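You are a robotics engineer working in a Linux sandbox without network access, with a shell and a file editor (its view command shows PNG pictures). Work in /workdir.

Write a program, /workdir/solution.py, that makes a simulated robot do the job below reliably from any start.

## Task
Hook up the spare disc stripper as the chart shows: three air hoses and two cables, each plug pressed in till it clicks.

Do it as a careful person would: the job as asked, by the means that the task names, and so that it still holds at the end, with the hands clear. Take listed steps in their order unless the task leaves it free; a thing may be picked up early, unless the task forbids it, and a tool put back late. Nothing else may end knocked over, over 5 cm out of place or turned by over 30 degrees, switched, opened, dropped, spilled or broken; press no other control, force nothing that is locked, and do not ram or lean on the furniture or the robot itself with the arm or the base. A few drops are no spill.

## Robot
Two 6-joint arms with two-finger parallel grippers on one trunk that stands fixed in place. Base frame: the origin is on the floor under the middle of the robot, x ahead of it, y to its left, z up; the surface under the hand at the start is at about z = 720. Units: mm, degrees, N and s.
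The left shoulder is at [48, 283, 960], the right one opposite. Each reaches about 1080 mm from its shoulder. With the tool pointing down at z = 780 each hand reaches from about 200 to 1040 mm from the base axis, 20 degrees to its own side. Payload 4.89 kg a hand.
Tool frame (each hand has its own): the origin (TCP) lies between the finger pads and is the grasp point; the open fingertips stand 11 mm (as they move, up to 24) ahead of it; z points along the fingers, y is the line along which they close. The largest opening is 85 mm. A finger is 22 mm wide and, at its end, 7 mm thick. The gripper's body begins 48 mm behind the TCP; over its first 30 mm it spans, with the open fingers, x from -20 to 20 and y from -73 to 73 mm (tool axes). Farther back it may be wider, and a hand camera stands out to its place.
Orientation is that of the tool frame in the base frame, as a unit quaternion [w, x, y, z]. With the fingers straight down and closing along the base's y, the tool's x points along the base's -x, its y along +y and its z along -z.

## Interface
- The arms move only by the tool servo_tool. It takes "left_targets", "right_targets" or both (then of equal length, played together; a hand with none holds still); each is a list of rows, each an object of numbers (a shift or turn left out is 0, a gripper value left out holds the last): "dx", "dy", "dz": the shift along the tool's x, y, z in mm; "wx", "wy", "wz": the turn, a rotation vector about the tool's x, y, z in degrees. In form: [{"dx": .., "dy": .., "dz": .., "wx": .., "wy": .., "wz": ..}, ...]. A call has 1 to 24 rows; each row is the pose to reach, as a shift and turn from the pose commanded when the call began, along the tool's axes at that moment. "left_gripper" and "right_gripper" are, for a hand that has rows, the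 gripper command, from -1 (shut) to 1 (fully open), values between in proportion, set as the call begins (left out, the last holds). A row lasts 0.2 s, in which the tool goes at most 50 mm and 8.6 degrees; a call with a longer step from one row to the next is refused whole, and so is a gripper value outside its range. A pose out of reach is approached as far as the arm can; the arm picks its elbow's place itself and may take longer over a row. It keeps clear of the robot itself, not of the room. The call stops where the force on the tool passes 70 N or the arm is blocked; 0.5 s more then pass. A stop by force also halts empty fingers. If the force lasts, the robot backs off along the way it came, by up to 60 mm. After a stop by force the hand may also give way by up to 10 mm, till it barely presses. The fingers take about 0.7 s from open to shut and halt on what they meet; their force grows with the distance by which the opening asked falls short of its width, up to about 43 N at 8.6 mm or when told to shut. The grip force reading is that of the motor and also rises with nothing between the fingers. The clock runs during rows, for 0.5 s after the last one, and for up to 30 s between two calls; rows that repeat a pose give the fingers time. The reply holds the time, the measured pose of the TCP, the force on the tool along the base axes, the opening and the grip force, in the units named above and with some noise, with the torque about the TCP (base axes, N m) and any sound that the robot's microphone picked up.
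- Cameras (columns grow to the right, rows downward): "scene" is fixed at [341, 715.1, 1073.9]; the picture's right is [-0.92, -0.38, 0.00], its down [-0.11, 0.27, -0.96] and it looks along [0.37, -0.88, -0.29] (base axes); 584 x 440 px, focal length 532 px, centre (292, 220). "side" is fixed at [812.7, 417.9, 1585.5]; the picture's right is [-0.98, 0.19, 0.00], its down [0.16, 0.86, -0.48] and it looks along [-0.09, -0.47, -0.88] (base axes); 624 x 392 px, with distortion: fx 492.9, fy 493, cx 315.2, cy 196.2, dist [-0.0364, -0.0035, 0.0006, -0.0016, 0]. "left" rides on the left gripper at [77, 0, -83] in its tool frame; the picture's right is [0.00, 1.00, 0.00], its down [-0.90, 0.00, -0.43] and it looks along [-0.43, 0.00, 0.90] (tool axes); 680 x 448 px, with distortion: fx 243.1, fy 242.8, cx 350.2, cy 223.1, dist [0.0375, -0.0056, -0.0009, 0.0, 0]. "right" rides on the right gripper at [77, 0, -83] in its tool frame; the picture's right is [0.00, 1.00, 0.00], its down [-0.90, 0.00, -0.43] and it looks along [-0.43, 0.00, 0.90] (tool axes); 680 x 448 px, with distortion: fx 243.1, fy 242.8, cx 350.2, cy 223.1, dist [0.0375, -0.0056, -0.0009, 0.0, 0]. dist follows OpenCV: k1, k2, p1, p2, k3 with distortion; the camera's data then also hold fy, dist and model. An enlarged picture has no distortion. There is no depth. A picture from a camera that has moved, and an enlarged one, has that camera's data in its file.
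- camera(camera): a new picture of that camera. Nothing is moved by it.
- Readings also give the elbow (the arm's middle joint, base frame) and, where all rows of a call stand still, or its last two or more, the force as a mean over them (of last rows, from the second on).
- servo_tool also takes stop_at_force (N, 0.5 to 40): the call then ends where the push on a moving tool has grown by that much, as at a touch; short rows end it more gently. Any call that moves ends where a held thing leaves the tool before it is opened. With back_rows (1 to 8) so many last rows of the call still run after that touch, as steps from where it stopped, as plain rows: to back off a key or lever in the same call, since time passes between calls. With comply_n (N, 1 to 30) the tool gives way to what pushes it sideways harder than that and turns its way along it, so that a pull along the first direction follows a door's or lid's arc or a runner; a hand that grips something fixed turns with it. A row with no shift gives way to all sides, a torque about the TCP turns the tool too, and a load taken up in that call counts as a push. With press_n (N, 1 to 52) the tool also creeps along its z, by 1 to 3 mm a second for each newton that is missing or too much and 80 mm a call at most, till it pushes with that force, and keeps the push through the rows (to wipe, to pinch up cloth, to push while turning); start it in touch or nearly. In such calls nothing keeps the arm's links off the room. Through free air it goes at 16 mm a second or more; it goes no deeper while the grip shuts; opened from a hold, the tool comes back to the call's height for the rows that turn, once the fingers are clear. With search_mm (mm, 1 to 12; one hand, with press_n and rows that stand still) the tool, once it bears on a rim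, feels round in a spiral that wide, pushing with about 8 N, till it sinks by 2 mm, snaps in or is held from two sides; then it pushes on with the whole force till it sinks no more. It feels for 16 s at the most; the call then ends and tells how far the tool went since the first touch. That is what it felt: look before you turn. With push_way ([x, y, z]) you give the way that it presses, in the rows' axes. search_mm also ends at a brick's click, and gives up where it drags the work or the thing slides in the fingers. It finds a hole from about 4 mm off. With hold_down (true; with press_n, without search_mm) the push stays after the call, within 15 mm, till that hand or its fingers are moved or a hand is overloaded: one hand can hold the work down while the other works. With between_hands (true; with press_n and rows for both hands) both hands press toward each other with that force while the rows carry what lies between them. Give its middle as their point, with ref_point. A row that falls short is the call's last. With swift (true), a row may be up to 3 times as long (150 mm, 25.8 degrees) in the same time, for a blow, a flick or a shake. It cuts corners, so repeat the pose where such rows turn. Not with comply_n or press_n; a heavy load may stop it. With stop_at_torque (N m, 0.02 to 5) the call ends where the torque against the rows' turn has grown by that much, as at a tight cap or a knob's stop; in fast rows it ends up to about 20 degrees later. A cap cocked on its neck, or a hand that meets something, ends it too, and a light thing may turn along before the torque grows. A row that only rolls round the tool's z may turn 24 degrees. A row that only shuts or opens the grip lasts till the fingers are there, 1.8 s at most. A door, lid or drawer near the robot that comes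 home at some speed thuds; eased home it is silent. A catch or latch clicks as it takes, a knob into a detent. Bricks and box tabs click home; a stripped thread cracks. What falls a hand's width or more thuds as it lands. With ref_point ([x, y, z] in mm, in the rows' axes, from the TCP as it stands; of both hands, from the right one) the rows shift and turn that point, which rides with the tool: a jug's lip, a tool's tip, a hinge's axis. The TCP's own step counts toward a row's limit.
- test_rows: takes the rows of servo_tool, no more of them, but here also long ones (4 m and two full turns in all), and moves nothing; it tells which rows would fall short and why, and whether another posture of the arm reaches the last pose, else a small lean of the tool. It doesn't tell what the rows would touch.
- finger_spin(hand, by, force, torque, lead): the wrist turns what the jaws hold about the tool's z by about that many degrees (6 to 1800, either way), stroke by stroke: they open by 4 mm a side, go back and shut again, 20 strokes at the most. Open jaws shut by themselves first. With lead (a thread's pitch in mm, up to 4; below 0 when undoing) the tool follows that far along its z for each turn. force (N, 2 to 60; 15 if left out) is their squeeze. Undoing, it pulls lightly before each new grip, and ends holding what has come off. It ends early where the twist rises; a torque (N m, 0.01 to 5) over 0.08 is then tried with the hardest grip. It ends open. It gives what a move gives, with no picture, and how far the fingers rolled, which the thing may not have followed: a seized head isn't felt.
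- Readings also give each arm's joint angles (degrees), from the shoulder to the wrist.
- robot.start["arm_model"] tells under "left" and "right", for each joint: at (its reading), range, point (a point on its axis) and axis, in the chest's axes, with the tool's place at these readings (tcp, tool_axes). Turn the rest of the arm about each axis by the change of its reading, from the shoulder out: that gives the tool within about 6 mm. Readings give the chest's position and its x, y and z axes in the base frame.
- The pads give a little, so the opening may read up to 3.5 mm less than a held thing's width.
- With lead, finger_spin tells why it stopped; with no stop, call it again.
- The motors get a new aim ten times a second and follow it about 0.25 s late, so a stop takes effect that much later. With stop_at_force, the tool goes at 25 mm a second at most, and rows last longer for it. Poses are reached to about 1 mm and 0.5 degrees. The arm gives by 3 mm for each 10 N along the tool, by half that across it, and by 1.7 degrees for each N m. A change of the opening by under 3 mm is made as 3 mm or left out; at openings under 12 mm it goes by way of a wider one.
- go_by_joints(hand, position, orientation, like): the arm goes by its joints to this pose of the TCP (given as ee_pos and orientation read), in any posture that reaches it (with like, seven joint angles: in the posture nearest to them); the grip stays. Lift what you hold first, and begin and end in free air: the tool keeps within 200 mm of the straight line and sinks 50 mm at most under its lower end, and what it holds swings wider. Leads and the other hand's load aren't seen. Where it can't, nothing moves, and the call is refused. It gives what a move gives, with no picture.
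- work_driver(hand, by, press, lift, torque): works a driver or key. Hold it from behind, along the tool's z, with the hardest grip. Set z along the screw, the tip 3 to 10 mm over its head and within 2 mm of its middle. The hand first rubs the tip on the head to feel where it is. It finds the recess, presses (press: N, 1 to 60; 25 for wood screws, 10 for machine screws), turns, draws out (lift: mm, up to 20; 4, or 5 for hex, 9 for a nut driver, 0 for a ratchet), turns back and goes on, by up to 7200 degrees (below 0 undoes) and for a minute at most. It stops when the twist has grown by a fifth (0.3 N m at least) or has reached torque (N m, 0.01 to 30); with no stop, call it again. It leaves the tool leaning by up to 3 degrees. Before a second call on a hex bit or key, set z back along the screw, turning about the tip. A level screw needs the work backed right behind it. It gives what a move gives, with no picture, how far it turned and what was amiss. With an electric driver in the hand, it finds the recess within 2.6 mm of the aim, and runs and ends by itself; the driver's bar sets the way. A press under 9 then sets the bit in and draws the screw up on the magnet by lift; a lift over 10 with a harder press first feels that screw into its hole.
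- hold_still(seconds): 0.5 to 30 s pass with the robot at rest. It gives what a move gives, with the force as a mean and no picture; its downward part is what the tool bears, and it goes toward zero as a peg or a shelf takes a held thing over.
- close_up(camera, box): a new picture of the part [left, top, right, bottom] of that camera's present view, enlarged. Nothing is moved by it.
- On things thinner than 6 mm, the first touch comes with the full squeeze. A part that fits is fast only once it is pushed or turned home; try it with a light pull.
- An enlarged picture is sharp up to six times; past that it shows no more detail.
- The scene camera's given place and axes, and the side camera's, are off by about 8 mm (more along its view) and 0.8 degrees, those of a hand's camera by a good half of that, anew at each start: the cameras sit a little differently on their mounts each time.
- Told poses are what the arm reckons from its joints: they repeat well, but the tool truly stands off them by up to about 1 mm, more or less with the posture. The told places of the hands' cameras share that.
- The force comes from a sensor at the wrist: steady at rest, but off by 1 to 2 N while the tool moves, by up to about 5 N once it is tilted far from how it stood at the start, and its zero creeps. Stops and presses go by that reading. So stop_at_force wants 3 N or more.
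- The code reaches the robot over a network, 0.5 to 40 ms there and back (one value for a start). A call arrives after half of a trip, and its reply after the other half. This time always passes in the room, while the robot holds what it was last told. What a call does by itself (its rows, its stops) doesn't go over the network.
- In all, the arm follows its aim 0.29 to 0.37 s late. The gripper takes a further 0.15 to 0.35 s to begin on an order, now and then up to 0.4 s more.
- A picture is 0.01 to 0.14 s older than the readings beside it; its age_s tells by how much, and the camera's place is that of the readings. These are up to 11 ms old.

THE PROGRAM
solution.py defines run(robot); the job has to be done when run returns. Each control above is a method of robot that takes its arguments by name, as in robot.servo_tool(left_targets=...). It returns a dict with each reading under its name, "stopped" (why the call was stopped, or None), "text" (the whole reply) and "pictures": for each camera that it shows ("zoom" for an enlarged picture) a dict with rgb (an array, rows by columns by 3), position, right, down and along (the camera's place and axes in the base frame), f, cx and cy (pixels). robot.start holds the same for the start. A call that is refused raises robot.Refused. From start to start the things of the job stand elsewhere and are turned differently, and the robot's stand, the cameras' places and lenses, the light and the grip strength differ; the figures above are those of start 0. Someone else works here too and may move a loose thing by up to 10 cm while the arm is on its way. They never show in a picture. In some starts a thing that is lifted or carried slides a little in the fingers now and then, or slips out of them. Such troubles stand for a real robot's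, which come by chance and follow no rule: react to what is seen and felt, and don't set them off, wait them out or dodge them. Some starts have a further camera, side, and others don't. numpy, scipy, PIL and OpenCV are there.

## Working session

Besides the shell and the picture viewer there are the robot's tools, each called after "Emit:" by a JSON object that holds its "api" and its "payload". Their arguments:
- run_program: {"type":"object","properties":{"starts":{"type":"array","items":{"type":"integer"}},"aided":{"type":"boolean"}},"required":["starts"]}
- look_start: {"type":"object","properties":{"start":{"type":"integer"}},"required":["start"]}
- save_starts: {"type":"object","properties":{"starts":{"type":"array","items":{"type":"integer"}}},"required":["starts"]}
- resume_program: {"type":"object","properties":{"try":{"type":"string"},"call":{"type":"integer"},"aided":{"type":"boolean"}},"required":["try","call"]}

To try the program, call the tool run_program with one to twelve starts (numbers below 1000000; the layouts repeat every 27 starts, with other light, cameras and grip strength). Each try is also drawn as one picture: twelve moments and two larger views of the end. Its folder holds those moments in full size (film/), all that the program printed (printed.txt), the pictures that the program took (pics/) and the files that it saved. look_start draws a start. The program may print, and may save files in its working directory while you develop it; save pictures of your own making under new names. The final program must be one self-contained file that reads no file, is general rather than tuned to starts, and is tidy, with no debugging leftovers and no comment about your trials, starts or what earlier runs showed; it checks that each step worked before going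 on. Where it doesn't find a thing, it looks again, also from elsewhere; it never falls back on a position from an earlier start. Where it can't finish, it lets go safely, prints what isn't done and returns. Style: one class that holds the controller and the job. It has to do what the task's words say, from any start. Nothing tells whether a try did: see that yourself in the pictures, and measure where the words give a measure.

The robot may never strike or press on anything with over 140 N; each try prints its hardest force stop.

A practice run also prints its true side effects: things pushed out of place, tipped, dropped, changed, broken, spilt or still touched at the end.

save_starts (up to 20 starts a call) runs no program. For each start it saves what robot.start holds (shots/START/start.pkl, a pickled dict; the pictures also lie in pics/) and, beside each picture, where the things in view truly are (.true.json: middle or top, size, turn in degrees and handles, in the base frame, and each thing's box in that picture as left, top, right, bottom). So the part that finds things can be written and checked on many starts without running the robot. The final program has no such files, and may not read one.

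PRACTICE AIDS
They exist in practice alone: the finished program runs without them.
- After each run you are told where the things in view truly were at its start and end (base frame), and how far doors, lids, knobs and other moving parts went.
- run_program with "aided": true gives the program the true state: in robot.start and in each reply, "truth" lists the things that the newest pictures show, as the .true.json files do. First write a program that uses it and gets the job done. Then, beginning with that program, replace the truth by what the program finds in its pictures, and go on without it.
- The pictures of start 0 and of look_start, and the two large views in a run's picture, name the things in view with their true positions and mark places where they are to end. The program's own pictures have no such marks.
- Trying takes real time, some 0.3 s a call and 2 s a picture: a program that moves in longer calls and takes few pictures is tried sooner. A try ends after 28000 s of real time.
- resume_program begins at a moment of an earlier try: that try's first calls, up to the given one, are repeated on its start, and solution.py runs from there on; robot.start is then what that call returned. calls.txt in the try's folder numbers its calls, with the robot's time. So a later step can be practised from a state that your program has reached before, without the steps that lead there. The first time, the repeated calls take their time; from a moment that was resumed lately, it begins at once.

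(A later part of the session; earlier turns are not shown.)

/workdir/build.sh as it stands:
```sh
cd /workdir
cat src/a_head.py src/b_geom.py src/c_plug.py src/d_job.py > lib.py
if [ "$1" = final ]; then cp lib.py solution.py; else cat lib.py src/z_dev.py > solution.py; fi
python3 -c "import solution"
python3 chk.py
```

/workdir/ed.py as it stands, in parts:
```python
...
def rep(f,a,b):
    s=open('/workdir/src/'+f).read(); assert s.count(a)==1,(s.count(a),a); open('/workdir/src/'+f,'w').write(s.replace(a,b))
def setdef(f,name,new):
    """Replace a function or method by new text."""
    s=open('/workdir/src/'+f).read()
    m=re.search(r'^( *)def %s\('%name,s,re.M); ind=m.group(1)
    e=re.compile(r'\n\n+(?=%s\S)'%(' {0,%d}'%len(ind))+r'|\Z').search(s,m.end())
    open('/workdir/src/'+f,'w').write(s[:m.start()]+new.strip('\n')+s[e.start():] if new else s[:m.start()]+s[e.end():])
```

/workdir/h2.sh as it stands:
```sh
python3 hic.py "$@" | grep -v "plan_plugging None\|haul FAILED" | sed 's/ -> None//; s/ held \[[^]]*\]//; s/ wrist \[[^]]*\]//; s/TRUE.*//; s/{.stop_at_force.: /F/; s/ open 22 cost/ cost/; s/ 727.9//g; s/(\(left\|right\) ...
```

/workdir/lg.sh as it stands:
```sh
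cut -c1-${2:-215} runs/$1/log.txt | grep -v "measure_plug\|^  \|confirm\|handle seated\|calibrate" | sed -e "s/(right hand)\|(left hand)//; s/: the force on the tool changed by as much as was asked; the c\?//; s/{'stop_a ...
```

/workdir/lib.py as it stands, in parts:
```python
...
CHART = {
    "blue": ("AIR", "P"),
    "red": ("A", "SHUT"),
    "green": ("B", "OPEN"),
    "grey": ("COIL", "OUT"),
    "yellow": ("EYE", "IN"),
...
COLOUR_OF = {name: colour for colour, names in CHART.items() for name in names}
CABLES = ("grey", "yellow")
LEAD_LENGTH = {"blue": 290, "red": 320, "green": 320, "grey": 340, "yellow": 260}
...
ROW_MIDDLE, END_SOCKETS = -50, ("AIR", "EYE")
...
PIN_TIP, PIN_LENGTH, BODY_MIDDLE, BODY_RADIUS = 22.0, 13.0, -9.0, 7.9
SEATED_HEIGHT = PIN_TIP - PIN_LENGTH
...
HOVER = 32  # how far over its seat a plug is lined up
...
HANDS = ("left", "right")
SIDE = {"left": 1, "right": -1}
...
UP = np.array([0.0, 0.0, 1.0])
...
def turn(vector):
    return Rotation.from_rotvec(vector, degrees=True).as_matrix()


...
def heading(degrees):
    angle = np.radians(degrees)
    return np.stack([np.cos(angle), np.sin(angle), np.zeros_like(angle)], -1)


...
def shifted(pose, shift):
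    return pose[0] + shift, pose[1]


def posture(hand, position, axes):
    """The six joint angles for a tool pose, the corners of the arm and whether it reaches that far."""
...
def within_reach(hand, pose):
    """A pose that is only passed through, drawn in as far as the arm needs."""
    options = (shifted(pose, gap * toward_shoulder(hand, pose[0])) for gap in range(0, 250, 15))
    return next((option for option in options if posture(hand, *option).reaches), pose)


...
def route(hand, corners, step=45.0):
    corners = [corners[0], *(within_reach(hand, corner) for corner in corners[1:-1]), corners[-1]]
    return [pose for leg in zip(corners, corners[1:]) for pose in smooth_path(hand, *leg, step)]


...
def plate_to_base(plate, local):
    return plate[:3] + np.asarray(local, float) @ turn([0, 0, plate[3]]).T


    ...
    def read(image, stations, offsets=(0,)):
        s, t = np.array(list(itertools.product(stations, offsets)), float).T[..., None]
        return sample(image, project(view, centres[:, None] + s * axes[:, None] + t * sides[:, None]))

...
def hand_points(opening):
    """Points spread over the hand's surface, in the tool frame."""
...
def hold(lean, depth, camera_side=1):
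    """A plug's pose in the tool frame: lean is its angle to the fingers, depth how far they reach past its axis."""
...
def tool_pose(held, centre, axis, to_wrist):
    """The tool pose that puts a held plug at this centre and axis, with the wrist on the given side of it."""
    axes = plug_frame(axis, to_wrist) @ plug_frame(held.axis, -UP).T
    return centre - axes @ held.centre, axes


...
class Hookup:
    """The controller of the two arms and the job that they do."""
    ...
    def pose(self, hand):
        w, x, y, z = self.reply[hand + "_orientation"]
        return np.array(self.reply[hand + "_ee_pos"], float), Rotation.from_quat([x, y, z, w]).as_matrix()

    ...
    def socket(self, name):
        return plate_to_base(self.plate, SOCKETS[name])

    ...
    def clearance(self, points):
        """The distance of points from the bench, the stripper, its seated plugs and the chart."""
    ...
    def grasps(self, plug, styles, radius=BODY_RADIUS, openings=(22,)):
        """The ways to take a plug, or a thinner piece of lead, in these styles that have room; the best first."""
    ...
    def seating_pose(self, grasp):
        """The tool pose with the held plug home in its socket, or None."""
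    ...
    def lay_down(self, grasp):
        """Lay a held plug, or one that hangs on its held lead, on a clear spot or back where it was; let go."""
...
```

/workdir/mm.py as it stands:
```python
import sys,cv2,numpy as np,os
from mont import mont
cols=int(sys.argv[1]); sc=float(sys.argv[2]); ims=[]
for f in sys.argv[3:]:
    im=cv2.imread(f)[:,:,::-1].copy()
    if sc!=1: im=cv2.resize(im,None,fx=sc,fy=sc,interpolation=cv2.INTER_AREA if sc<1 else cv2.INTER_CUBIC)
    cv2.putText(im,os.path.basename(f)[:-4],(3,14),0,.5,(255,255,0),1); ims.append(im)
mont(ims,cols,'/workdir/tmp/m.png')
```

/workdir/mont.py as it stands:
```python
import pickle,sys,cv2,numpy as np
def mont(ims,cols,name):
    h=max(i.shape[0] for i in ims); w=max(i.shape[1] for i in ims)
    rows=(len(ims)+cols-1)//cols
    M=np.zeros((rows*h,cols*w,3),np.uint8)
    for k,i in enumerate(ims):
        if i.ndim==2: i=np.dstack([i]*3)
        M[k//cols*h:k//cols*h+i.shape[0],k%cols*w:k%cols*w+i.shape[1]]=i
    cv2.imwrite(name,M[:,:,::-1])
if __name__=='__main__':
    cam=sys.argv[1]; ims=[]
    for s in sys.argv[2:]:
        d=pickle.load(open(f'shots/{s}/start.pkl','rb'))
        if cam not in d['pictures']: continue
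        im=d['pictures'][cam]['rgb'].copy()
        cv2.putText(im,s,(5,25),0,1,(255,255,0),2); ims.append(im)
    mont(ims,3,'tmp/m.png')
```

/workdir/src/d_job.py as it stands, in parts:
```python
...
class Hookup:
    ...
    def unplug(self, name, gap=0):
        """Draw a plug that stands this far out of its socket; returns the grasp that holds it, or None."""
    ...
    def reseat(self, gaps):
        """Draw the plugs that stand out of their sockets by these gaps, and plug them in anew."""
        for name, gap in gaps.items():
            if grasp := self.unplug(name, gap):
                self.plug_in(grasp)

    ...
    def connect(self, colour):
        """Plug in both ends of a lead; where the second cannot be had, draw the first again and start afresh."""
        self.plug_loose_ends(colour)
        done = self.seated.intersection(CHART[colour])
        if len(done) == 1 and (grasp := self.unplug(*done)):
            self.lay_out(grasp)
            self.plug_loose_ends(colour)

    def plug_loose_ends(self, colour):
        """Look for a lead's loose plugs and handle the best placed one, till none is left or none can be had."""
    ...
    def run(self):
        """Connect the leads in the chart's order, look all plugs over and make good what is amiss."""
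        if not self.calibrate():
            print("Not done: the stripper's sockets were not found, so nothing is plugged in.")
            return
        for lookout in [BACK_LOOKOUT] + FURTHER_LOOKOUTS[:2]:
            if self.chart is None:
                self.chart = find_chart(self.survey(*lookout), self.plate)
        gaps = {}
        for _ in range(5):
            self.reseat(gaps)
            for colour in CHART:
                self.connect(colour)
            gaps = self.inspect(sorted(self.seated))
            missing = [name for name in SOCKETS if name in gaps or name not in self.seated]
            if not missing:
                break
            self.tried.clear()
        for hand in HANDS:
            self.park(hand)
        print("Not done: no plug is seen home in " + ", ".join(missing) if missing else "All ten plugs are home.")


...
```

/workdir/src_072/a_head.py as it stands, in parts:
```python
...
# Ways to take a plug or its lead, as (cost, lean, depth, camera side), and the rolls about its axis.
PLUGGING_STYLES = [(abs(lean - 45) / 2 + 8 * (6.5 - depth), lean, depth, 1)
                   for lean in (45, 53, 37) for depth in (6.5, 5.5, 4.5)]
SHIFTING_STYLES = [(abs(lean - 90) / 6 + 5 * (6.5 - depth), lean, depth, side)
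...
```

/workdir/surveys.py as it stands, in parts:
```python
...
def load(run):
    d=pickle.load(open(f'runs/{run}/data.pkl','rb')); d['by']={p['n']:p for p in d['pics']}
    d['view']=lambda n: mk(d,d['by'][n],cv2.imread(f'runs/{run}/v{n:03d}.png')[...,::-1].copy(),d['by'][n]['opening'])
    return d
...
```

```bash
cd /workdir && grep -n "def hand_points" -B2 -A16 src/*.py | cut -d- -f3-; grep -n "def posture" -A26 src/b_geom.py | cut -d- -f2-; cat > t35.py <<'E'
import pickle,types,lib
from lib import *
np.set_printoptions(suppress=True,precision=0)
st=pickle.load(open('shots/16/start.pkl','rb'))
Hookup.clutter=lambda s,p:np.zeros(p.shape[:-1])
for state,P in (('073_start775270/state_325.pkl',[(800,-201,-133),(791,-118,-162),(794,-165,-143),(817,-202,-123),(924,-147,-88),(844,-189,-128),(879,-163,-119),(834,-205,-127),(867,-179,-122)]),('073_start60010/state_429.pkl',[(798,-221,-159),(796,-211,-170),(787,-265,-150),(788,-255,-156)])):
    J=Hookup(types.SimpleNamespace(start=st)); vars(J).update(pickle.load(open('runs/'+state,'rb'))); J.seated=J.seated-{'OUT'}|{'COIL'}; J.tried=[]
    for x,y,h in P:
        p=Record(colour='grey',centre=np.array([x,y,727.9]),axis=heading(h)); out=[]
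        for lean in (45,53,61,68,75,82):
            G=list(itertools.islice(J.grasps(p,[(0,lean,d,1) for d in (6.5,5.5,4.5)]),12))
            for g in G: g.socket='OUT'
            out.append('-' if not G else 'S' if any(J.seating_pose(g) for g in G) else 'g')
        print(x,y,h,*out)
for lean in (53,61,65,68,75):
    for name in ('AIR','B','OUT'):
        J.seated=set(); pose=tool_pose(hold(lean,6.5),J.socket(name)+SEATED_HEIGHT*UP,-UP,-heading(0)); hand=HANDS[name=='OUT']
        print(lean,name,'cam',(pose[0]+hand_points(27)@pose[1].T)[:,2].min().round()-720,'arm',J.clearance(posture(hand,*pose).corners).min().round(),posture(hand,*pose).reaches,end=' | ')
    print()
E
python3 t35.py
```

```text
@functools.lru_cache(None)
src/c_plug.py:386:def hand_points(opening):
    """Points spread over the hand's surface, in the tool frame."""
    points = []
    for box in hand_boxes(opening):
        ends = np.reshape(box, (3, 2))
        pitch = 6 if ends[2, 1] > 0 else 12
        grid = np.array(list(itertools.product(*(np.linspace(a, b, int(abs(b - a) / pitch) + 2) for a, b in ends))))
        points.append(grid[(grid[..., None] == ends).any((1, 2))])
    return np.concatenate(points)


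def pad_contact(held):
    """The stations of a held plug's axis that lie between the pads."""
    stations = np.arange(-70, 70, 0.25)
    x, _, z = (held.centre + stations[:, None] * held.axis).T
    return stations[(abs(x) < PAD_HALF_WIDTH) & (z < PAD_TIP) & (z > PAD_TIP - 38)]

33:def posture(hand, position, axes):
    """The six joint angles for a tool pose, the corners of the arm and whether it reaches that far."""
    mirror = np.array([1.0, SIDE[hand], 1.0])
    tool_x, tool_z = axes[:, 0] * mirror, axes[:, 2] * mirror
    wrist = position * mirror - 242 * tool_z - ARM_BASE
    radial = np.sqrt(max(wrist[0] ** 2 + wrist[1] ** 2 - 134 ** 2, 1.0))
    azimuth = np.arctan2(wrist[1], wrist[0]) + np.arctan2(134, radial)
    ahead = np.array([np.cos(azimuth), np.sin(azimuth), 0])
    across = np.array([-ahead[1], ahead[0], 0])
    rise = np.arctan2(tool_z @ ahead, -tool_z[2])
    link = np.cos(rise) * ahead + np.sin(rise) * UP
    out, up = radial - 100 * np.cos(rise), wrist[2] - 100 * np.sin(rise)
    bend = (out ** 2 + up ** 2 - 425 ** 2 - 392 ** 2) / (2 * 425 * 392)
    elbow = np.arccos(np.clip(bend, -1, 1))
    shoulder = np.arctan2(out, up) - np.arctan2(392 * np.sin(elbow), 425 + 392 * bend)
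    roll = np.arctan2(np.linalg.det([link, tool_x, tool_z]), -link @ tool_x)
    joints = np.degrees([-azimuth, shoulder, elbow, shoulder + elbow + rise,
                         np.arccos(-tool_z @ across), roll])
    reaches = np.all(joints > (-90, -60, 14, -60, 20, -170)) and np.all(joints < (90, 108, 155, 265, 160, 170))
    knee = 425 * (np.sin(shoulder) * ahead + np.cos(shoulder) * UP)
    corner = wrist - 100 * link
    corners = [knee, corner + 127 * across, corner + 165 * across, corner, corner - 25 * link,
               wrist, wrist - 25 * tool_z, wrist + 110 * tool_z]
    return Record(joints=joints, roll=joints[5], reaches=reaches, corners=(corners + ARM_BASE) * mirror)


def yaw_and_lean(hand, position, axes):
800 -201 -133 - - S g g g
791 -118 -162 - - - - g g
794 -165 -143 - - - g g g
817 -202 -123 - - S g g g
924 -147 -88 - - - g g g
844 -189 -128 - - - g g g
879 -163 -119 - - - - g g
834 -205 -127 - - S g g g
867 -179 -122 - - - g g g
798 -221 -159 - - - g g g
796 -211 -170 - - - g g g
787 -265 -150 - - S g g g
788 -255 -156 - - S g g g
53 AIR cam 30.0 arm 104.0 True | 53 B cam 36.0 arm 106.0 True | 53 OUT cam 34.0 arm 91.0 True | 
61 AIR cam 11.0 arm 64.0 True | 61 B cam 17.0 arm 73.0 True | 61 OUT cam 15.0 arm 68.0 True | 
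65 AIR cam 3.0 arm 45.0 True | 65 B cam 9.0 arm 53.0 True | 65 OUT cam 7.0 arm 48.0 True | 
68 AIR cam -4.0 arm 30.0 True | 68 B cam 2.0 arm 38.0 True | 68 OUT cam 0.0 arm 34.0 True | 
75 AIR cam -17.0 arm -3.0 True | 75 B cam -11.0 arm 4.0 True | 75 OUT cam -13.0 arm 1.0 True | 
```

```bash
cd /workdir && python3 - <<'E'
from ed import *
setdef('d_job.py','lay_out','''
    def lay_out(self, grasp):
        """Lift a whole lead by its held plug, tipped pin up lest it kink, and lay it out behind the plate."""
        hand, colour, side, start = grasp.hand, grasp.plug.colour, SIDE[grasp.hand], self.pose(grasp.hand)
        tipped = start[0] + 170 * UP, start[1] @ turn([0, -35, 0]) @ turn([0, 0, 140 * side])
        top = shifted(tipped, (LEAD_LENGTH[colour] - 90) * UP)
        behind = plate_to_base(self.plate, [200, ROW_MIDDLE - side * 60, LEAD_LENGTH[colour] + 140]), tipped[1]
        self.haul(hand, shifted(start, 70 * UP), tipped, top, within_reach(hand, behind))
        goal = plate_to_base(self.plate, [160, ROW_MIDDLE + side * 250, BODY_RADIUS])
        grasp.aim = Record(colour=colour, centre=goal, axis=heading(self.plate[3] + 90 * side))
        self.lay_down(grasp)
''')
E
sh build.sh; cat > t34.py <<'E'
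import pickle,types
from lib import *
np.set_printoptions(suppress=True,precision=0)
st=pickle.load(open('shots/16/start.pkl','rb'))
Hookup.clutter=lambda s,p:np.zeros(p.shape[:-1])
for py in (-50,150):
  for name in ('AIR','COIL','OUT','EYE'):
    for hand in HANDS:
      for lean in (45,53):
        J=Hookup(types.SimpleNamespace(start=st)); J.plate=np.array([698.,py,720,0]); J.chart=np.array([955,0,720,0.])
        g=Record(plug=Record(colour=COLOUR_OF[name]),hand=hand,held=hold(lean,8),socket=name,overhang=0)
        home=J.seating_pose(g)
        if not home or (lean==53 and name!='AIR'): continue
        P=[shifted(home,HOVER*UP)]; J.pose=lambda h:P[-1]; J.let_go=J.move=lambda *a,**k:1; ends=[]
        def haul(h,*goals):
            P.extend(route(h,[J.pose(h),*goals],18)); ends.append(P[-1]); return True
        J.haul=haul; J.lay_out(g); A=[posture(hand,*p) for p in P]; Q=np.array([a.joints for a in A])
        print(py,name,hand[0],lean,ends[0][0],(ends[0][1]@g.held.axis*100)[2].round(),all(a.reaches for a in A),Q.min(0)[2:],Q.max(0)[2:],round(min(J.clearance(a.corners).min() for a in A)),len(P))
E
python3 t34.py
```

```text
1493 lines
-50 AIR l 45 [ 886. -151. 1150.] 41.0 True [  14.   72.   94. -136.] [120. 238. 145.  12.] 94 98
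-50 AIR l 53 [ 886. -151. 1150.] 59.0 True [  17.   84.   94. -139.] [121. 250. 144.  11.] 103 98
-50 AIR r 45 [ 898.  -40. 1150.] 41.0 True [  54.  107.  104. -137.] [ 81. 209. 144.  33.] 87 95
-50 AIR r 53 [ 898.  -40. 1150.] 59.0 True [  56.  111.  105. -139.] [ 83. 222. 148.  30.] 100 95
-50 COIL l 45 [ 886. -151. 1200.] 41.0 True [  14.   72.  101. -134.] [ 93. 218. 145.  26.] 94 93
-50 COIL r 45 [ 898.  -40. 1200.] 41.0 True [  55.  107.   98. -137.] [106. 228. 139.  19.] 87 95
-50 OUT l 45 [ 886. -151. 1200.] 41.0 True [  14.   72.  105. -134.] [ 58. 194. 146.  37.] 94 93
-50 OUT r 45 [ 898.  -40. 1200.] 41.0 True [  55.  107.   88. -139.] [125. 242. 139.   3.] 87 99
-50 EYE r 45 [ 898.  -40. 1120.] 41.0 True [  55.  107.   78. -142.] [130. 240. 139.  -7.] 87 96
150 AIR l 45 [ 898.   40. 1150.] 41.0 True [  55.  107.   80. -142.] [133. 248. 139.  -6.] 103 99
150 AIR l 53 [ 898.   40. 1150.] 59.0 True [  58.  111.   79. -140.] [133. 261. 136.  -6.] 103 99
150 COIL l 45 [ 898.   40. 1200.] 41.0 True [  55.  107.   94. -137.] [116. 235. 139.  12.] 103 96
150 COIL r 45 [ 886.  151. 1200.] 41.0 True [  14.   72.  103. -134.] [ 79. 208. 145.  31.] 87 92
150 OUT l 45 [ 898.   40. 1200.] 41.0 True [  55.  107.  101. -137.] [ 93. 219. 139.  26.] 103 96
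150 OUT r 45 [ 886.  151. 1200.] 41.0 True [  14.   72.   98. -134.] [106. 228. 145.  19.] 87 97
150 EYE l 45 [ 898.   40. 1120.] 41.0 True [  42.  101.  104. -137.] [ 76. 204. 143.  32.] 103 91
150 EYE r 45 [ 898.  160. 1120.] 41.0 True [  16.   77.   93. -137.] [118. 233. 145.  10.] 87 95
```

```bash
cd /workdir && python3 - <<'E'
from ed import *
rep('a_head.py',"""[(abs(lean - 45) / 2 + 8 * (6.5 - depth), lean, depth, 1)
                   for lean in (45, 53, 37) for""","""[((lean - 45) ** 2 / 16 + 8 * (6.5 - depth), lean, depth, 1)
                   for lean in (45, 53, 37, 60) for""")
E
sh build.sh; cat > dev.cfg <<'E'
if _J.robot.start['t'] < 1:
    PLUGGING_STYLES[:] = [(c - 40 * (l == 60), l, d, s) for c, l, d, s in PLUGGING_STYLES]
E
echo "[dict(state='073_start775270/state_325.pkl',call=325,start=775270,code='self.connect(\"grey\")'),dict(state='073_start60010/state_429.pkl',call=429,start=60010,code='self.connect(\"grey\")')]" > resume.cfg
```

```text
1493 lines
```

Emit:
{"api": "resume_program", "payload": {"try": "073_start775270", "call": 325, "aided": true}}

```text
start 775270: the program ran to its end; ended at 777 s after 101 calls; force stops 0; side effects: none; picture: runs/079_start775270/film.png
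truly, at the start (base frame, mm): blue hose middle [571.0, -17.0, 723.0]; blue hose plug middle [553.0, 152.0, 728.0], turned 6.0 degrees; blue hose plug middle [588.0, -186.0, 728.0], turned -174.0 degrees; red hose middle [798.0, -40.0, 723.0]; red hose plug middle [798.0, 145.0, 728.0], turned -1.0 degrees; red hose plug middle [794.0, -225.0, 728.0], turned 177.0 degrees; green hose middle [878.0, 64.0, 723.0]; green hose plug middle [894.0, 247.0, 728.0], turned 177.0 degrees; green hose plug middle [860.0, -119.0, 728.0], turned -1.0 degrees; grey cable middle [852.0, -114.0, 723.0]; grey cable plug middle [858.0, 80.0, 728.0], turned -8.0 degrees; grey cable plug middle [844.0, -309.0, 728.0], turned 178.0 degrees; yellow cable middle [893.0, -63.0, 728.0]; yellow cable plug middle [930.0, 86.0, 728.0], turned 176.0 degrees; yellow cable plug middle [809.0, -188.0, 733.0], turned -53.0 degrees
truly, at the end (base frame, mm): blue hose middle [693.0, 193.0, 786.0]; blue hose plug middle [676.0, 250.0, 757.0], turned -14.0 degrees; blue hose plug middle [698.0, 174.0, 763.0], turned 106.0 degrees; red hose middle [739.0, 32.0, 787.0]; red hose plug middle [698.0, 132.0, 763.0], turned -19.0 degrees; red hose plug middle [698.0, -32.0, 765.0], turned 165.0 degrees; green hose middle [742.0, 2.0, 789.0]; green hose plug middle [698.0, 90.0, 763.0], turned 1.0 degrees; green hose plug middle [698.0, -78.0, 765.0], turned -167.0 degrees; grey cable middle [729.0, -66.0, 836.0]; grey cable plug middle [698.0, 46.0, 763.0], turned -40.0 degrees; grey cable plug middle [698.0, -152.0, 761.0], turned -135.0 degrees; yellow cable middle [800.0, 24.0, 723.0]; yellow cable plug middle [804.0, 179.0, 728.0], turned -178.0 degrees; yellow cable plug middle [795.0, -131.0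, 728.0], turned -2.0 degrees
```

Emit:
{"api": "run_program", "payload": {"starts": [40873,260515,641801], "aided": true}}

```text
start 40873: the program ran to its end; ended at 1020 s after 572 calls; force stops 0; side effects: none; picture: runs/080_start40873/film.png
truly, at the start (base frame, mm): blue hose middle [580.0, -67.0, 723.0]; blue hose plug middle [579.0, 103.0, 728.0], turned 0.0 degrees; blue hose plug middle [581.0, -237.0, 728.0], turned -179.0 degrees; red hose middle [789.0, -6.0, 723.0]; red hose plug middle [791.0, 179.0, 728.0], turned 180.0 degrees; red hose plug middle [787.0, -191.0, 728.0], turned -2.0 degrees; green hose middle [829.0, 123.0, 723.0]; green hose plug middle [822.0, 308.0, 728.0], turned -177.0 degrees; green hose plug middle [835.0, -61.0, 728.0], turned -177.0 degrees; grey cable middle [852.0, -21.0, 723.0]; grey cable plug middle [863.0, 174.0, 728.0], turned 178.0 degrees; grey cable plug middle [839.0, -215.0, 728.0], turned -179.0 degrees; yellow cable middle [918.0, 29.0, 723.0]; yellow cable plug middle [908.0, 184.0, 728.0], turned -174.0 degrees; yellow cable plug middle [928.0, -125.0, 728.0], turned -5.0 degrees
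truly, at the end (base frame, mm): blue hose middle [732.0, 216.0, 783.0]; blue hose plug middle [698.0, 174.0, 763.0], turned 7.0 degrees; blue hose plug middle [676.0, 250.0, 757.0], turned 165.0 degrees; red hose middle [738.0, 35.0, 782.0]; red hose plug middle [698.0, 132.0, 763.0], turned 0.0 degrees; red hose plug middle [698.0, -32.0, 765.0], turned 121.0 degrees; green hose middle [744.0, 3.0, 787.0]; green hose plug middle [698.0, 90.0, 763.0], turned -16.0 degrees; green hose plug middle [698.0, -78.0, 765.0], turned -168.0 degrees; grey cable middle [714.0, -69.0, 853.0]; grey cable plug middle [698.0, 46.0, 763.0], turned -45.0 degrees; grey cable plug middle [698.0, -152.0, 761.0], turned 166.0 degrees; yellow cable middle [713.0, -229.0, 860.0]; yellow cable plug middle [698.0, -198.0, 761.0], turned -70.0 degrees; yellow cable plug middle [698.0, -265.0, 790.0], turned 180.0 degrees
All ten plugs are home.

start 260515: the program ran to its end; ended at 1188 s after 854 calls; force stops 0; side effects: sr grey a on the floor; sr grey b on the floor; picture: runs/080_start260515/film.png
truly, at the start (base frame, mm): blue hose middle [571.0, -17.0, 723.0]; blue hose plug middle [553.0, 152.0, 728.0], turned 6.0 degrees; blue hose plug middle [588.0, -186.0, 728.0], turned -174.0 degrees; red hose middle [798.0, -41.0, 723.0]; red hose plug middle [798.0, 145.0, 728.0], turned -1.0 degrees; red hose plug middle [794.0, -225.0, 728.0], turned 177.0 degrees; green hose middle [878.0, 64.0, 723.0]; green hose plug middle [894.0, 247.0, 728.0], turned 177.0 degrees; green hose plug middle [860.0, -119.0, 728.0], turned -1.0 degrees; grey cable middle [852.0, -115.0, 723.0]; grey cable plug middle [858.0, 80.0, 728.0], turned -8.0 degrees; grey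 cable plug middle [843.0, -309.0, 728.0], turned 178.0 degrees; yellow cable middle [893.0, -64.0, 728.0]; yellow cable plug middle [930.0, 85.0, 728.0], turned 176.0 degrees; yellow cable plug middle [809.0, -188.0, 733.0], turned -53.0 degrees
truly, at the end (base frame, mm): blue hose middle [666.0, 191.0, 772.0]; blue hose plug middle [698.0, 174.0, 763.0], turned 4.0 degrees; blue hose plug middle [676.0, 250.0, 757.0], turned 165.0 degrees; red hose middle [743.0, 43.0, 783.0]; red hose plug middle [698.0, 132.0, 763.0], turned 10.0 degrees; red hose plug middle [698.0, -32.0, 765.0], turned 164.0 degrees; green hose middle [744.0, -1.0, 790.0]; green hose plug middle [698.0, 90.0, 763.0], turned 1.0 degrees; green hose plug middle [698.0, -78.0, 765.0], turned -168.0 degrees; grey cable middle [1171.0, -597.0, 8.0]; grey cable plug middle [1214.0, -497.0, 10.0], turned 148.0 degrees; grey cable plug middle [1179.0, -519.0, 8.0], turned 39.0 degrees; yellow cable middle [675.0, -205.0, 808.0]; yellow cable plug middle [697.0, -265.0, 790.0], turned -50.0 degrees; yellow cable plug middle [698.0, -198.0, 761.0], turned -64.0 degrees
Not done: no plug is seen home in COIL, OUT

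start 641801: the program ran to its end; ended at 1076 s after 572 calls; force stops 0; side effects: none; picture: runs/080_start641801/film.png
truly, at the start (base frame, mm): blue hose middle [563.0, -29.0, 723.0]; blue hose plug middle [585.0, 139.0, 728.0], turned -8.0 degrees; blue hose plug middle [541.0, -198.0, 728.0], turned 173.0 degrees; red hose middle [780.0, -127.0, 723.0]; red hose plug middle [787.0, 58.0, 728.0], turned 178.0 degrees; red hose plug middle [773.0, -312.0, 728.0], turned -3.0 degrees; green hose middle [841.0, 25.0, 723.0]; green hose plug middle [827.0, 209.0, 728.0], turned -175.0 degrees; green hose plug middle [855.0, -160.0, 728.0], turned -175.0 degrees; grey cable middle [898.0, -190.0, 723.0]; grey cable plug middle [883.0, 5.0, 728.0], turned -174.0 degrees; grey cable plug middle [913.0, -384.0, 728.0], turned -170.0 degrees; yellow cable middle [912.0, -58.0, 723.0]; yellow cable plug middle [887.0, 95.0, 728.0], turned -169.0 degrees; yellow cable plug middle [937.0, -211.0, 728.0], turned 0.0 degrees
truly, at the end (base frame, mm): blue hose middle [731.0, 115.0, 780.0]; blue hose plug middle [698.0, 74.0, 763.0], turned 3.0 degrees; blue hose plug middle [676.0, 150.0, 757.0], turned 169.0 degrees; red hose middle [744.0, -57.0, 784.0]; red hose plug middle [698.0, 32.0, 763.0], turned -22.0 degrees; red hose plug middle [698.0, -132.0, 765.0], turned -164.0 degrees; green hose middle [747.0, -97.0, 788.0]; green hose plug middle [698.0, -10.0, 763.0], turned 10.0 degrees; green hose plug middle [698.0, -178.0, 765.0], turned -176.0 degrees; grey cable middle [722.0, -149.0, 852.0]; grey cable plug middle [698.0, -54.0, 763.0], turned 16.0 degrees; grey cable plug middle [698.0, -252.0, 761.0], turned -177.0 degrees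; yellow cable middle [680.0, -367.0, 824.0]; yellow cable plug middle [698.0, -298.0, 761.0], turned -74.0 degrees; yellow cable plug middle [698.0, -365.0, 790.0], turned 141.0 degrees
All ten plugs are home.
```

```bash
cd /workdir; : > dev.cfg; sh h2.sh 079_start775270 | tail -12; sh lg.sh 080_start260515 230 | sed -n '/find_plugs grey/,$p' | grep -v "grip 17\|plan_plugging None\|snap\|pick True" | sed 's/held \[[^]]*\]//' | uniq | head -36; for s in 40873 260515 641801; do echo "$s: $(for k in 'plan_shifting [lr]' 'plan_drawing [lr]' 'plan_tugging [lr]' 'pick False' 'insert False' 'unplug' 'lay_out' 'lay_down'; do grep -c "$k" runs/080_start$s/log.txt; done | tr '\n' ' ')"; done
```

```text
== 079_start775270
[560 c330] find_plugs grey 1 ['[872 99] h76'] 
[560 c330] plan_shifting None 
[574 c335] servo right {} [681 -152 813] [-1 0 -0] open 15 None ['heard: pop']
[576 c335] unplug ('OUT') True 
[649 c352] inspect {} ['A' 'AIR' 'B' 'OPEN' 'P' 'SHUT'] 
[699 c385] find_plugs grey 1 ['[ 791 -132 728] h-150 e-6'] 
[699 c385] plan_shifting right [ 791 -132 728] h-150 e-6 lean 90 cost 16 
[777 c426] END ['EYE' 'IN'] real 372
[354 c212] find_plugs grey 2 ['[ 839.1 -306.1 727.9] h-91 e0' '[858.5 82.7 727.9] h89 e0'] TRUE [([859 83 728] -12 90) ([840 -308 728] -13 90)] 
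[354 c212] plan_plugging right [ 839.1 -306.1 727.9] h-91 e0 -> OUT  lean 60 wrist [0 0 1] open 22 cost -24 
[372 c222] look_in_hand [ 5.3 -0.9 27.2] lean 60.1 open 15.5 base [ 841.2 -306.3 771.7] tilt 89.9 TRUE [([857 74 728] 179 90) ([841 -308 773] -3 90)] 
[380 c225] look_in_hand [ 5.6 -1.4 27.3] lean 60.2 open 15.5 base [ 697.7 -152.6 792.9] tilt 0.2 TRUE [([829 86 728] -174 90) ([697 -152 793] -178 1)] 
[391 c231] insert True off [ 0.3 -0.4 -1. ] 
[402 c239] find_plugs grey 1 ['[850.8 112.2 727.9] h79 e0'] TRUE [([851 112 728] -11 90) ([698 -152 761] -179 1)] 
[402 c239] plan_plugging left [850.8 112.2 727.9] h79 e0 -> COIL  lean 60 wrist [0 0 1] open 22 cost 49 
[415 c244] servo left F6 [847.6 94.7 762.4] [0.6 -0.1 0.2] open 21.8 stopped in row 4 []
[417 c245] pick False open 21.8 
[428 c253] find_plugs grey 1 ['[850.7 112. 727.9] h80 e0'] TRUE [([851 112 728] -10 90) ([698 -152 761] -179 1)] 
[428 c253] resting_pose [859.7 -18.8 746.5] cost 164 
[428 c253] resting_pose [855.2 -33.3 748.5] cost 150 
[428 c253] plan_shifting left [850.7 112. 727.9] h80 e0 -> None  lean 90 wrist [0 0 1] open 22 cost 187 
[440 c258] servo left F6 [849.9 100.6 759.9] [0.4 0.2 1.3] open 22.6 stopped in row 4 []
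[442 c259] pick False open 22.6 
[453 c267] find_plugs grey 1 ['[850.4 112. 727.9] h79 e0'] TRUE [([850 112 728] -11 90) ([698 -152 761] -179 1)] 
[453 c267] plan_shifting None 
[467 c272] servo right {} [680.5 -153.3 813.4] [-2.8 -0.4 -1.4] open 15.5 None ['heard: pop']
[469 c272] unplug ('OUT',) True 
[501 c275] resting_pose [ 820.9 -244.2 745.7] cost 35 
[535 c281] lay_down done 
[535 c281] lay_out done 
[540 c283] measure_standing red [698.3 131.6 754.6] 0.1 
[540 c284] measure_standing blue [676.7 249.7 748.6] -0.1 
[540 c285] measure_standing green [698.1 89.6 754.6] 0.3 
[540 c286] measure_standing green [697.5 -78.4 756.6] -1.1 
[540 c287] measure_standing blue [698.4 173.6 754.6] 0.1 
[540 c288] measure_standing red [697.7 -32.4 756.6] -1.1 
[544 c289] inspect {} ['A' 'AIR' 'B' 'OPEN' 'P' 'SHUT'] 
[544 c289] reseat ({},) 
[553 c307] find_plugs grey 2 ['[ 963.2 -272.9 727.9] h146 e0'] TRUE [([965 -275 728] 56 90) ([1237 -361 652] -5 16)] 
[553 c307] resting_pose [857.7 -43.2 748.5] cost 36 
[553 c307] resting_pose [821.7 -42.2 748.7] cost 76 
[553 c307] resting_pose [810.3 -27.1 747.2] cost 89 
[553 c307] resting_pose [857.7 -45.1 750.5] cost 36 
[553 c307] resting_pose [869.7 -36.6 748.5] cost 32 
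40873: 5 1 1 5 0 1 1 7 
260515: 5 2 2 2 0 1 1 9 
641801: 7 2 1 4 5 0 0 8 
```

```bash
cd /workdir/runs/080_start260515 && ls film | tr '\n' ' '; grep find_chart log.txt; awk '/^27[3-9] servo|^28[0-2] servo/{p=1} /^283 /{p=0} p' texts.txt | grep "^[0-9]\|right_ee_pos\|right_wrist\|heard\|right_open" | tr '\n' ' ' | sed 's/ \(2[78][0-9] servo\)/\n\1/g; s/right_//g' | cut -c1-230; cd /workdir; python3 mm.py 3 0.8 runs/080_start260515/v{286,288,291,292}.png runs/079_start775270/v355.png
```

```text
00_0s.png 01_43s.png 02_84s.png 03_135s.png 04_191s.png 05_269s.png 06_415s.png 07_576s.png 08_756s.png 09_884s.png 10_1032s.png 11_1188s.png [22 c18] find_chart [956.1  86.7 720.6  -0.2] (2.7s)
273 servo_tool {'targets': (24, [-109.0, -0.0, -108.9, 25.8, 8.7, -123.0]), 'stop_at_force': 8}  ee_pos: [680.2, -153.2, 968.2] wrist_force: [-1.6, -0.8, 0.1] opening: 15.5
274 servo_tool {'targets': (24, [125.0, -221.8, -86.4, 24.5, 1.7, -10.1]), 'stop_at_force': 8}  ee_pos: [739.0, -96.9, 1224.1] wrist_force: [-4.5, -1.6, -1.0] opening: 15.5
275 servo_tool {'targets': (13, [-97.6, -122.9, 159.6, 0.2, -0.0, -0.1]), 'stop_at_force': 8}  ee_pos: [897.8, 59.4, 1200.6] wrist_force: [-4.0, -1.6, -1.3] opening: 15.5
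276 servo_tool {'targets': (24, [-105.2, 348.1, 3.0, -60.3, 3.3, 3.3]), 'stop_at_force': 8}  ee_pos: [847.4, -140.8, 900.3] wrist_force: [1.1, -0.7, 1.0] opening: 15.5
277 servo_tool {'targets': (13, [-41.3, 89.7, 148.2, -23.0, -3.4, 3.8]), 'stop_at_force': 8}  ee_pos: [820.5, -243.3, 757.8] wrist_force: [2.9, -0.7, 1.3] opening: 15.5
278 servo_tool {'targets': (5, [-7.9, -0.4, 9.2, 0.3, 0.1, 0.2]), 'stop_at_force': 5}  ee_pos: [820.7, -244.2, 745.8] wrist_force: [2.9, -0.8, 1.5] opening: 15.5
279 servo_tool {'targets': (3, [0]), 'gripper': -0.3647058823529412}  ee_pos: [820.7, -244.1, 745.7] wrist_force: [3.1, -0.4, 1.4] opening: 27.4
280 servo_tool {'targets': (4, [32.0, -0.2, -31.6, 0.0, -0.0, -0.0])}  ee_pos: [820.7, -245.3, 790.9] wrist_force: [3.0, -1.0, 1.3] opening: 27.4
281 servo_tool {'targets': (18, [61.2, 122.8, -165.9, -35.7, -35.2, 85.0])}  ee_pos: [697.1, -170.6, 950.9] wrist_force: [0.5, -0.6, -0.2] opening: 27.4
282 servo_tool {'left_targets': (19, [-147.1, -389.4, 160.1, 0.4, -45.3, 0.6]), 'targets': (19, [69.8, 19.9, 90.5, 0.6, -45.0, 0.1]), 'left_gripper': 1, 'gripper': 1}  ee_pos: [627.7, -150.4, 860.6] wrist_force: [-2.4, -1.1, -0.8]
```

View /workdir/tmp/m.png

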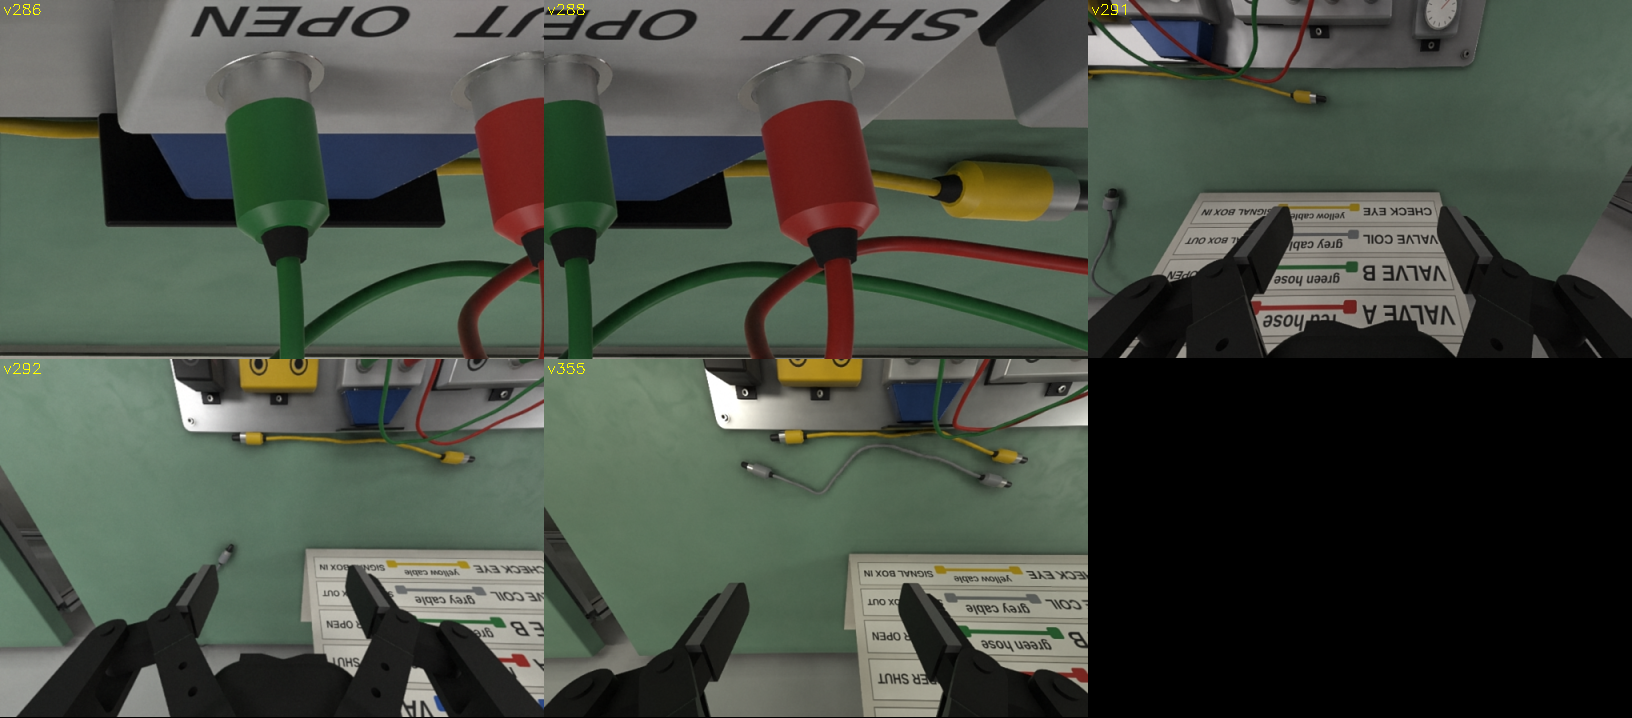

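```bash
cd /workdir && python3 - <<'E'
from ed import *
import re
old=open('src_072/d_job.py').read()
setdef('d_job.py','lay_out',re.search(r'    def lay_out.*?self.lay_down\(grasp\)\n',old,re.S).group(0))
setdef('d_job.py','connect','''
    def start_afresh(self, colour):
        """Where a lead's second plug could not be had, draw the first again, lay the lead out and begin anew."""
        done = self.seated.intersection(CHART[colour])
        if len(done) == 1 and (grasp := self.unplug(*done)):
            self.lay_out(grasp)
            self.plug_loose_ends(colour)
''')
rep('d_job.py',"""        for _ in range(5):
            self.reseat(gaps)
            for colour in CHART:
                self.connect(colour)
""","""        for repeat in range(6):
            self.reseat(gaps)
            for colour in CHART:
                self.plug_loose_ends(colour)
                # At first a cable waits: its plug may come free once the other cable is off the bench.
                if repeat or colour not in CABLES:
                    self.start_afresh(colour)
""")
E
sh build.sh; sh h2.sh 080_start40873 080_start641801 | grep -v "find_plugs\|F5\|F6" | cut -c1-100; grep -h "look_in_hand" runs/080*/log.txt | grep -o "lean [0-9.]* .*tilt [0-9]\.[0-9] " | awk '{printf "%s ", $2}'
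```

```text
1493 lines
== 080_start40873
[72 c52] plan_shifting left [602 -85] h-105 lean -90 cost 102 
[218 c129] plan_shifting right [ 772 -119] h-91 lean 90 cost 63 
[351 c212] plan_plugging left [848 195] h75 -> B lean 60 cost 34 
[363 c218] pick False open 22 
[374 c226] plan_shifting left [850. 195] h73 lean 90 cost 173 
[387 c232] pick False open 22 
[398 c240] plan_shifting None 
[402 c243] plan_tugging left [835 150 724] h58 e-7 lean 90 open 28 cost 34 
[411 c246] servo left F9} [832 143 757] [0 0 -0] open 28 row 13 F; the []
[430 c256] plan_plugging left [885 167] h65 -> B lean 60 cost 36 
[441 c262] pick False open 22 
[453 c270] plan_shifting left [885 167] h65 lean 90 cost 129 
[540 c326] plan_drawing right [ 963 -303] h136 lean 105 cost 6 aim [898 -73 728] 
[636 c374] plan_plugging right [ 922 -158] h-60 -> OUT lean 60 cost 30 
[652 c380] pick False open 22 
[663 c388] plan_shifting right [ 922 -158] h-60 lean 90 cost 140 
[679 c394] pick False open 22 
[690 c402] plan_shifting None 
[705 c407] servo left {} [682 45 816] [0 0 -1] open 15 None ['heard: pop']
[708 c407] unplug ('COIL') True 
[779 c424] inspect {} ['A' 'AIR' 'B' 'OPEN' 'P' 'SHUT'] 
[1020 c572] END [] real 1641
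== 080_start641801
[72 c51] plan_shifting left [ 600 -191] h-109 lean -90 cost 106 
[171 c101] plan_shifting right [ 774 -307] h-89 lean 90 cost 33 
[258 c149] plan_shifting left [773 120] h98 lean 90 cost 69 
[267 c152] pick False open 22 
[278 c159] plan_shifting left [773 120] h99 lean 90 cost 108 
[287 c162] pick False open 22 
[298 c169] plan_shifting left [773 120] h98 lean 90 cost 149 
[306 c172] pick False open 22 
[317 c179] plan_shifting left [773 120] h98 lean 90 cost 190 
[326 c182] pick False open 22 
[337 c189] plan_shifting None 
[340 c192] plan_tugging left [779 89 727] h89 e13 lean 115 open 28 cost 39 
[351 c195] servo left F9} [781 73 750] [-0 -0 0] open 28 row 14 F; the []
[424 c235] plan_drawing left [821 203.] h87 lean 90 cost 7 aim [899. 378] 
[702 c387] insert False off [0 0 1] 
[714 c392] sweep ((-22 0) (28 0)) 
[727 c399] insert False off [-0 -0 2] 
[739 c404] sweep ((16 0) (-45 0)) 
[751 c411] insert False off [-0 -0 1] 
[763 c416] sweep ((0 16) (0 -30)) 
[775 c423] insert False off [ 0 -0. 2. ] 
[786 c428] sweep ((0 -16) (0 30)) 
[798 c435] insert False off [ 0 -0 2] 
[837 c449] plan_drawing left [842 98] h98 lean 90 cost 11 aim [898 328] 
[935 c496] plan_shifting right [ 743 -439 729] h7 e-14 lean -90 cost 59 
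[1076 c572] END [] real 1691
60.4 60.6 61.6 60.9 60.9 58.3 60.2 60.4 59.7 61.3 60.7 61.0 64.8 61.9 61.0 59.7 59.8 54.4 59.7 53.7 60.9 60.7 60.5 61.0 60.8 60.7 60.3 60.1 60.3 61.9 62.2 62.3 62.6 63.8 65.0 
```

```bash
cd /workdir && sed -n '/c149\] plan_shifting/,/c152\] pick/p' runs/080_start641801/log.txt | cut -c1-200; grep "c3[67][0-9]\] plan_plugging" runs/080_start641801/log.txt | cut -c1-150; python3 mm.py 3 0.8 runs/080_start641801/v{152,389,413}.png; ls runs/080_start641801/v44*.png
```

```text
[258 c149] plan_shifting left [773.4 120.3 727.9] h98 e0 -> None held [11.6  0.  21.5] lean 90.0 wrist [0.0, 0.0, 1.0] open 22 cost 69 (0.6s)
[267 c152] measure_plug       None (0.1s)
[267 c152] pick False open 22.0 (0.1s)
[659 c367] plan_plugging right [889.7  98.9 727.9] h82 e0 -> EYE held [ 5.4  0.  25.9] lean 60.0 wrist [0.0, 0.0, 1.0] open 22 cost 68 (0.1s)
runs/080_start641801/v444.png
runs/080_start641801/v445.png
runs/080_start641801/v446.png
runs/080_start641801/v447.png
runs/080_start641801/v448.png
runs/080_start641801/v449.png
```

View /workdir/tmp/m.png

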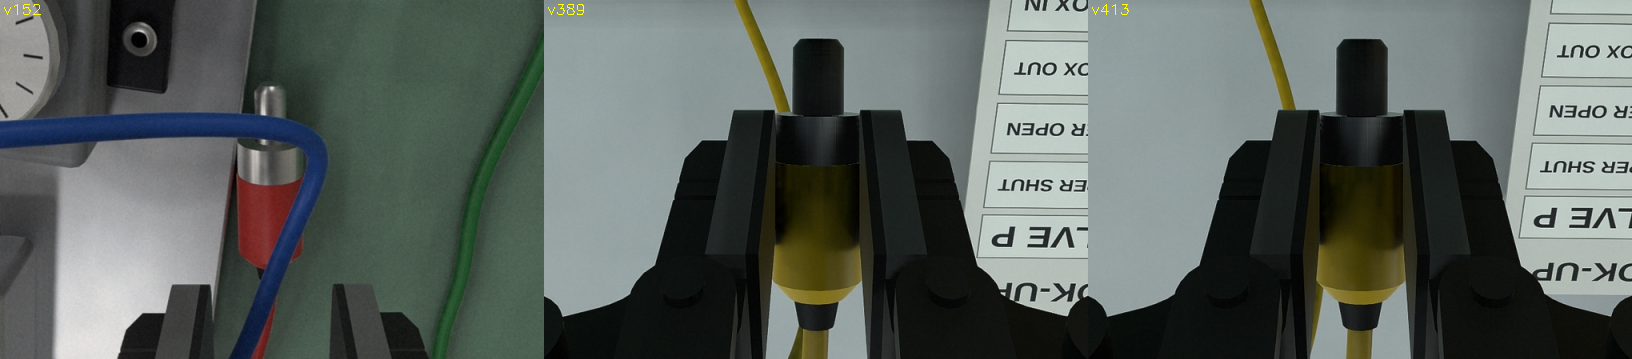

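```bash
cd /workdir && sh build.sh final && cp solution.py final_081.py && rm -rf src_081 && cp -r src src_081 && diff final_072.py final_081.py
```

```text
1493 lines
65,66c65,66
< PLUGGING_STYLES = [(abs(lean - 45) / 2 + 8 * (6.5 - depth), lean, depth, 1)
<                    for lean in (45, 53, 37) for depth in (6.5, 5.5, 4.5)]
---
> PLUGGING_STYLES = [((lean - 45) ** 2 / 16 + 8 * (6.5 - depth), lean, depth, 1)
>                    for lean in (45, 53, 37, 60) for depth in (6.5, 5.5, 4.5)]
1066c1066,1071
<                 + 10 * overtaken + 40 * coiled)
---
>                 + (10 if plug.centre[0] > self.plate[0] else 80) * overtaken + 40 * coiled)
> 
>     def way_cost(self, plug, name, plugs):
>         """What it costs to bring one of a lead's loose plugs to the named socket."""
>         return (((plug.centre - self.socket(name))[1] / 70) ** 2
>                 + sum(self.trouble(plug, name, other) for other in plugs if other is not plug))
1088,1089c1093
<                         grasp.cost += 40 * self.setbacks(plug) + ((plug.centre - self.socket(name))[1] / 70) ** 2
<                         grasp.cost += sum(self.trouble(plug, name, other) for other in plugs if other is not plug)
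---
>                         grasp.cost += 40 * self.setbacks(plug) + self.way_cost(plug, name, plugs)
1140a1145
>             grasp.cost += min(self.way_cost(grasp.plug, name, plugs) for name in CHART[grasp.plug.colour]) / 2
1318,1320c1323
<         if self.holds_plug(hand):
<             self.lay_down(grasp)
<         else:
---
>         if not self.holds_plug(hand):
1322a1326,1329
>         elif self.anchor(grasp.plug.colour) is None and grasp.plug.centre[0] < self.plate[0]:
>             self.lay_out(grasp)  # in front, a loose and twisted lead could roll off the bench
>         else:
>             self.lay_down(grasp)
1408,1410c1415,1416
<     def connect(self, colour):
<         """Plug in both ends of a lead; where the second cannot be had, draw the first again and start afresh."""
<         self.plug_loose_ends(colour)
---
>     def start_afresh(self, colour):
>         """Where a lead's second plug could not be had, draw the first again, lay the lead out and begin anew."""
1468c1474
<         for _ in range(5):
---
>         for repeat in range(6):
1471c1477,1480
<                 self.connect(colour)
---
>                 self.plug_loose_ends(colour)
>                 # At first a cable waits: its plug may come free once the other cable is off the bench.
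>                 if repeat or colour not in CABLES:
>                     self.start_afresh(colour)
```

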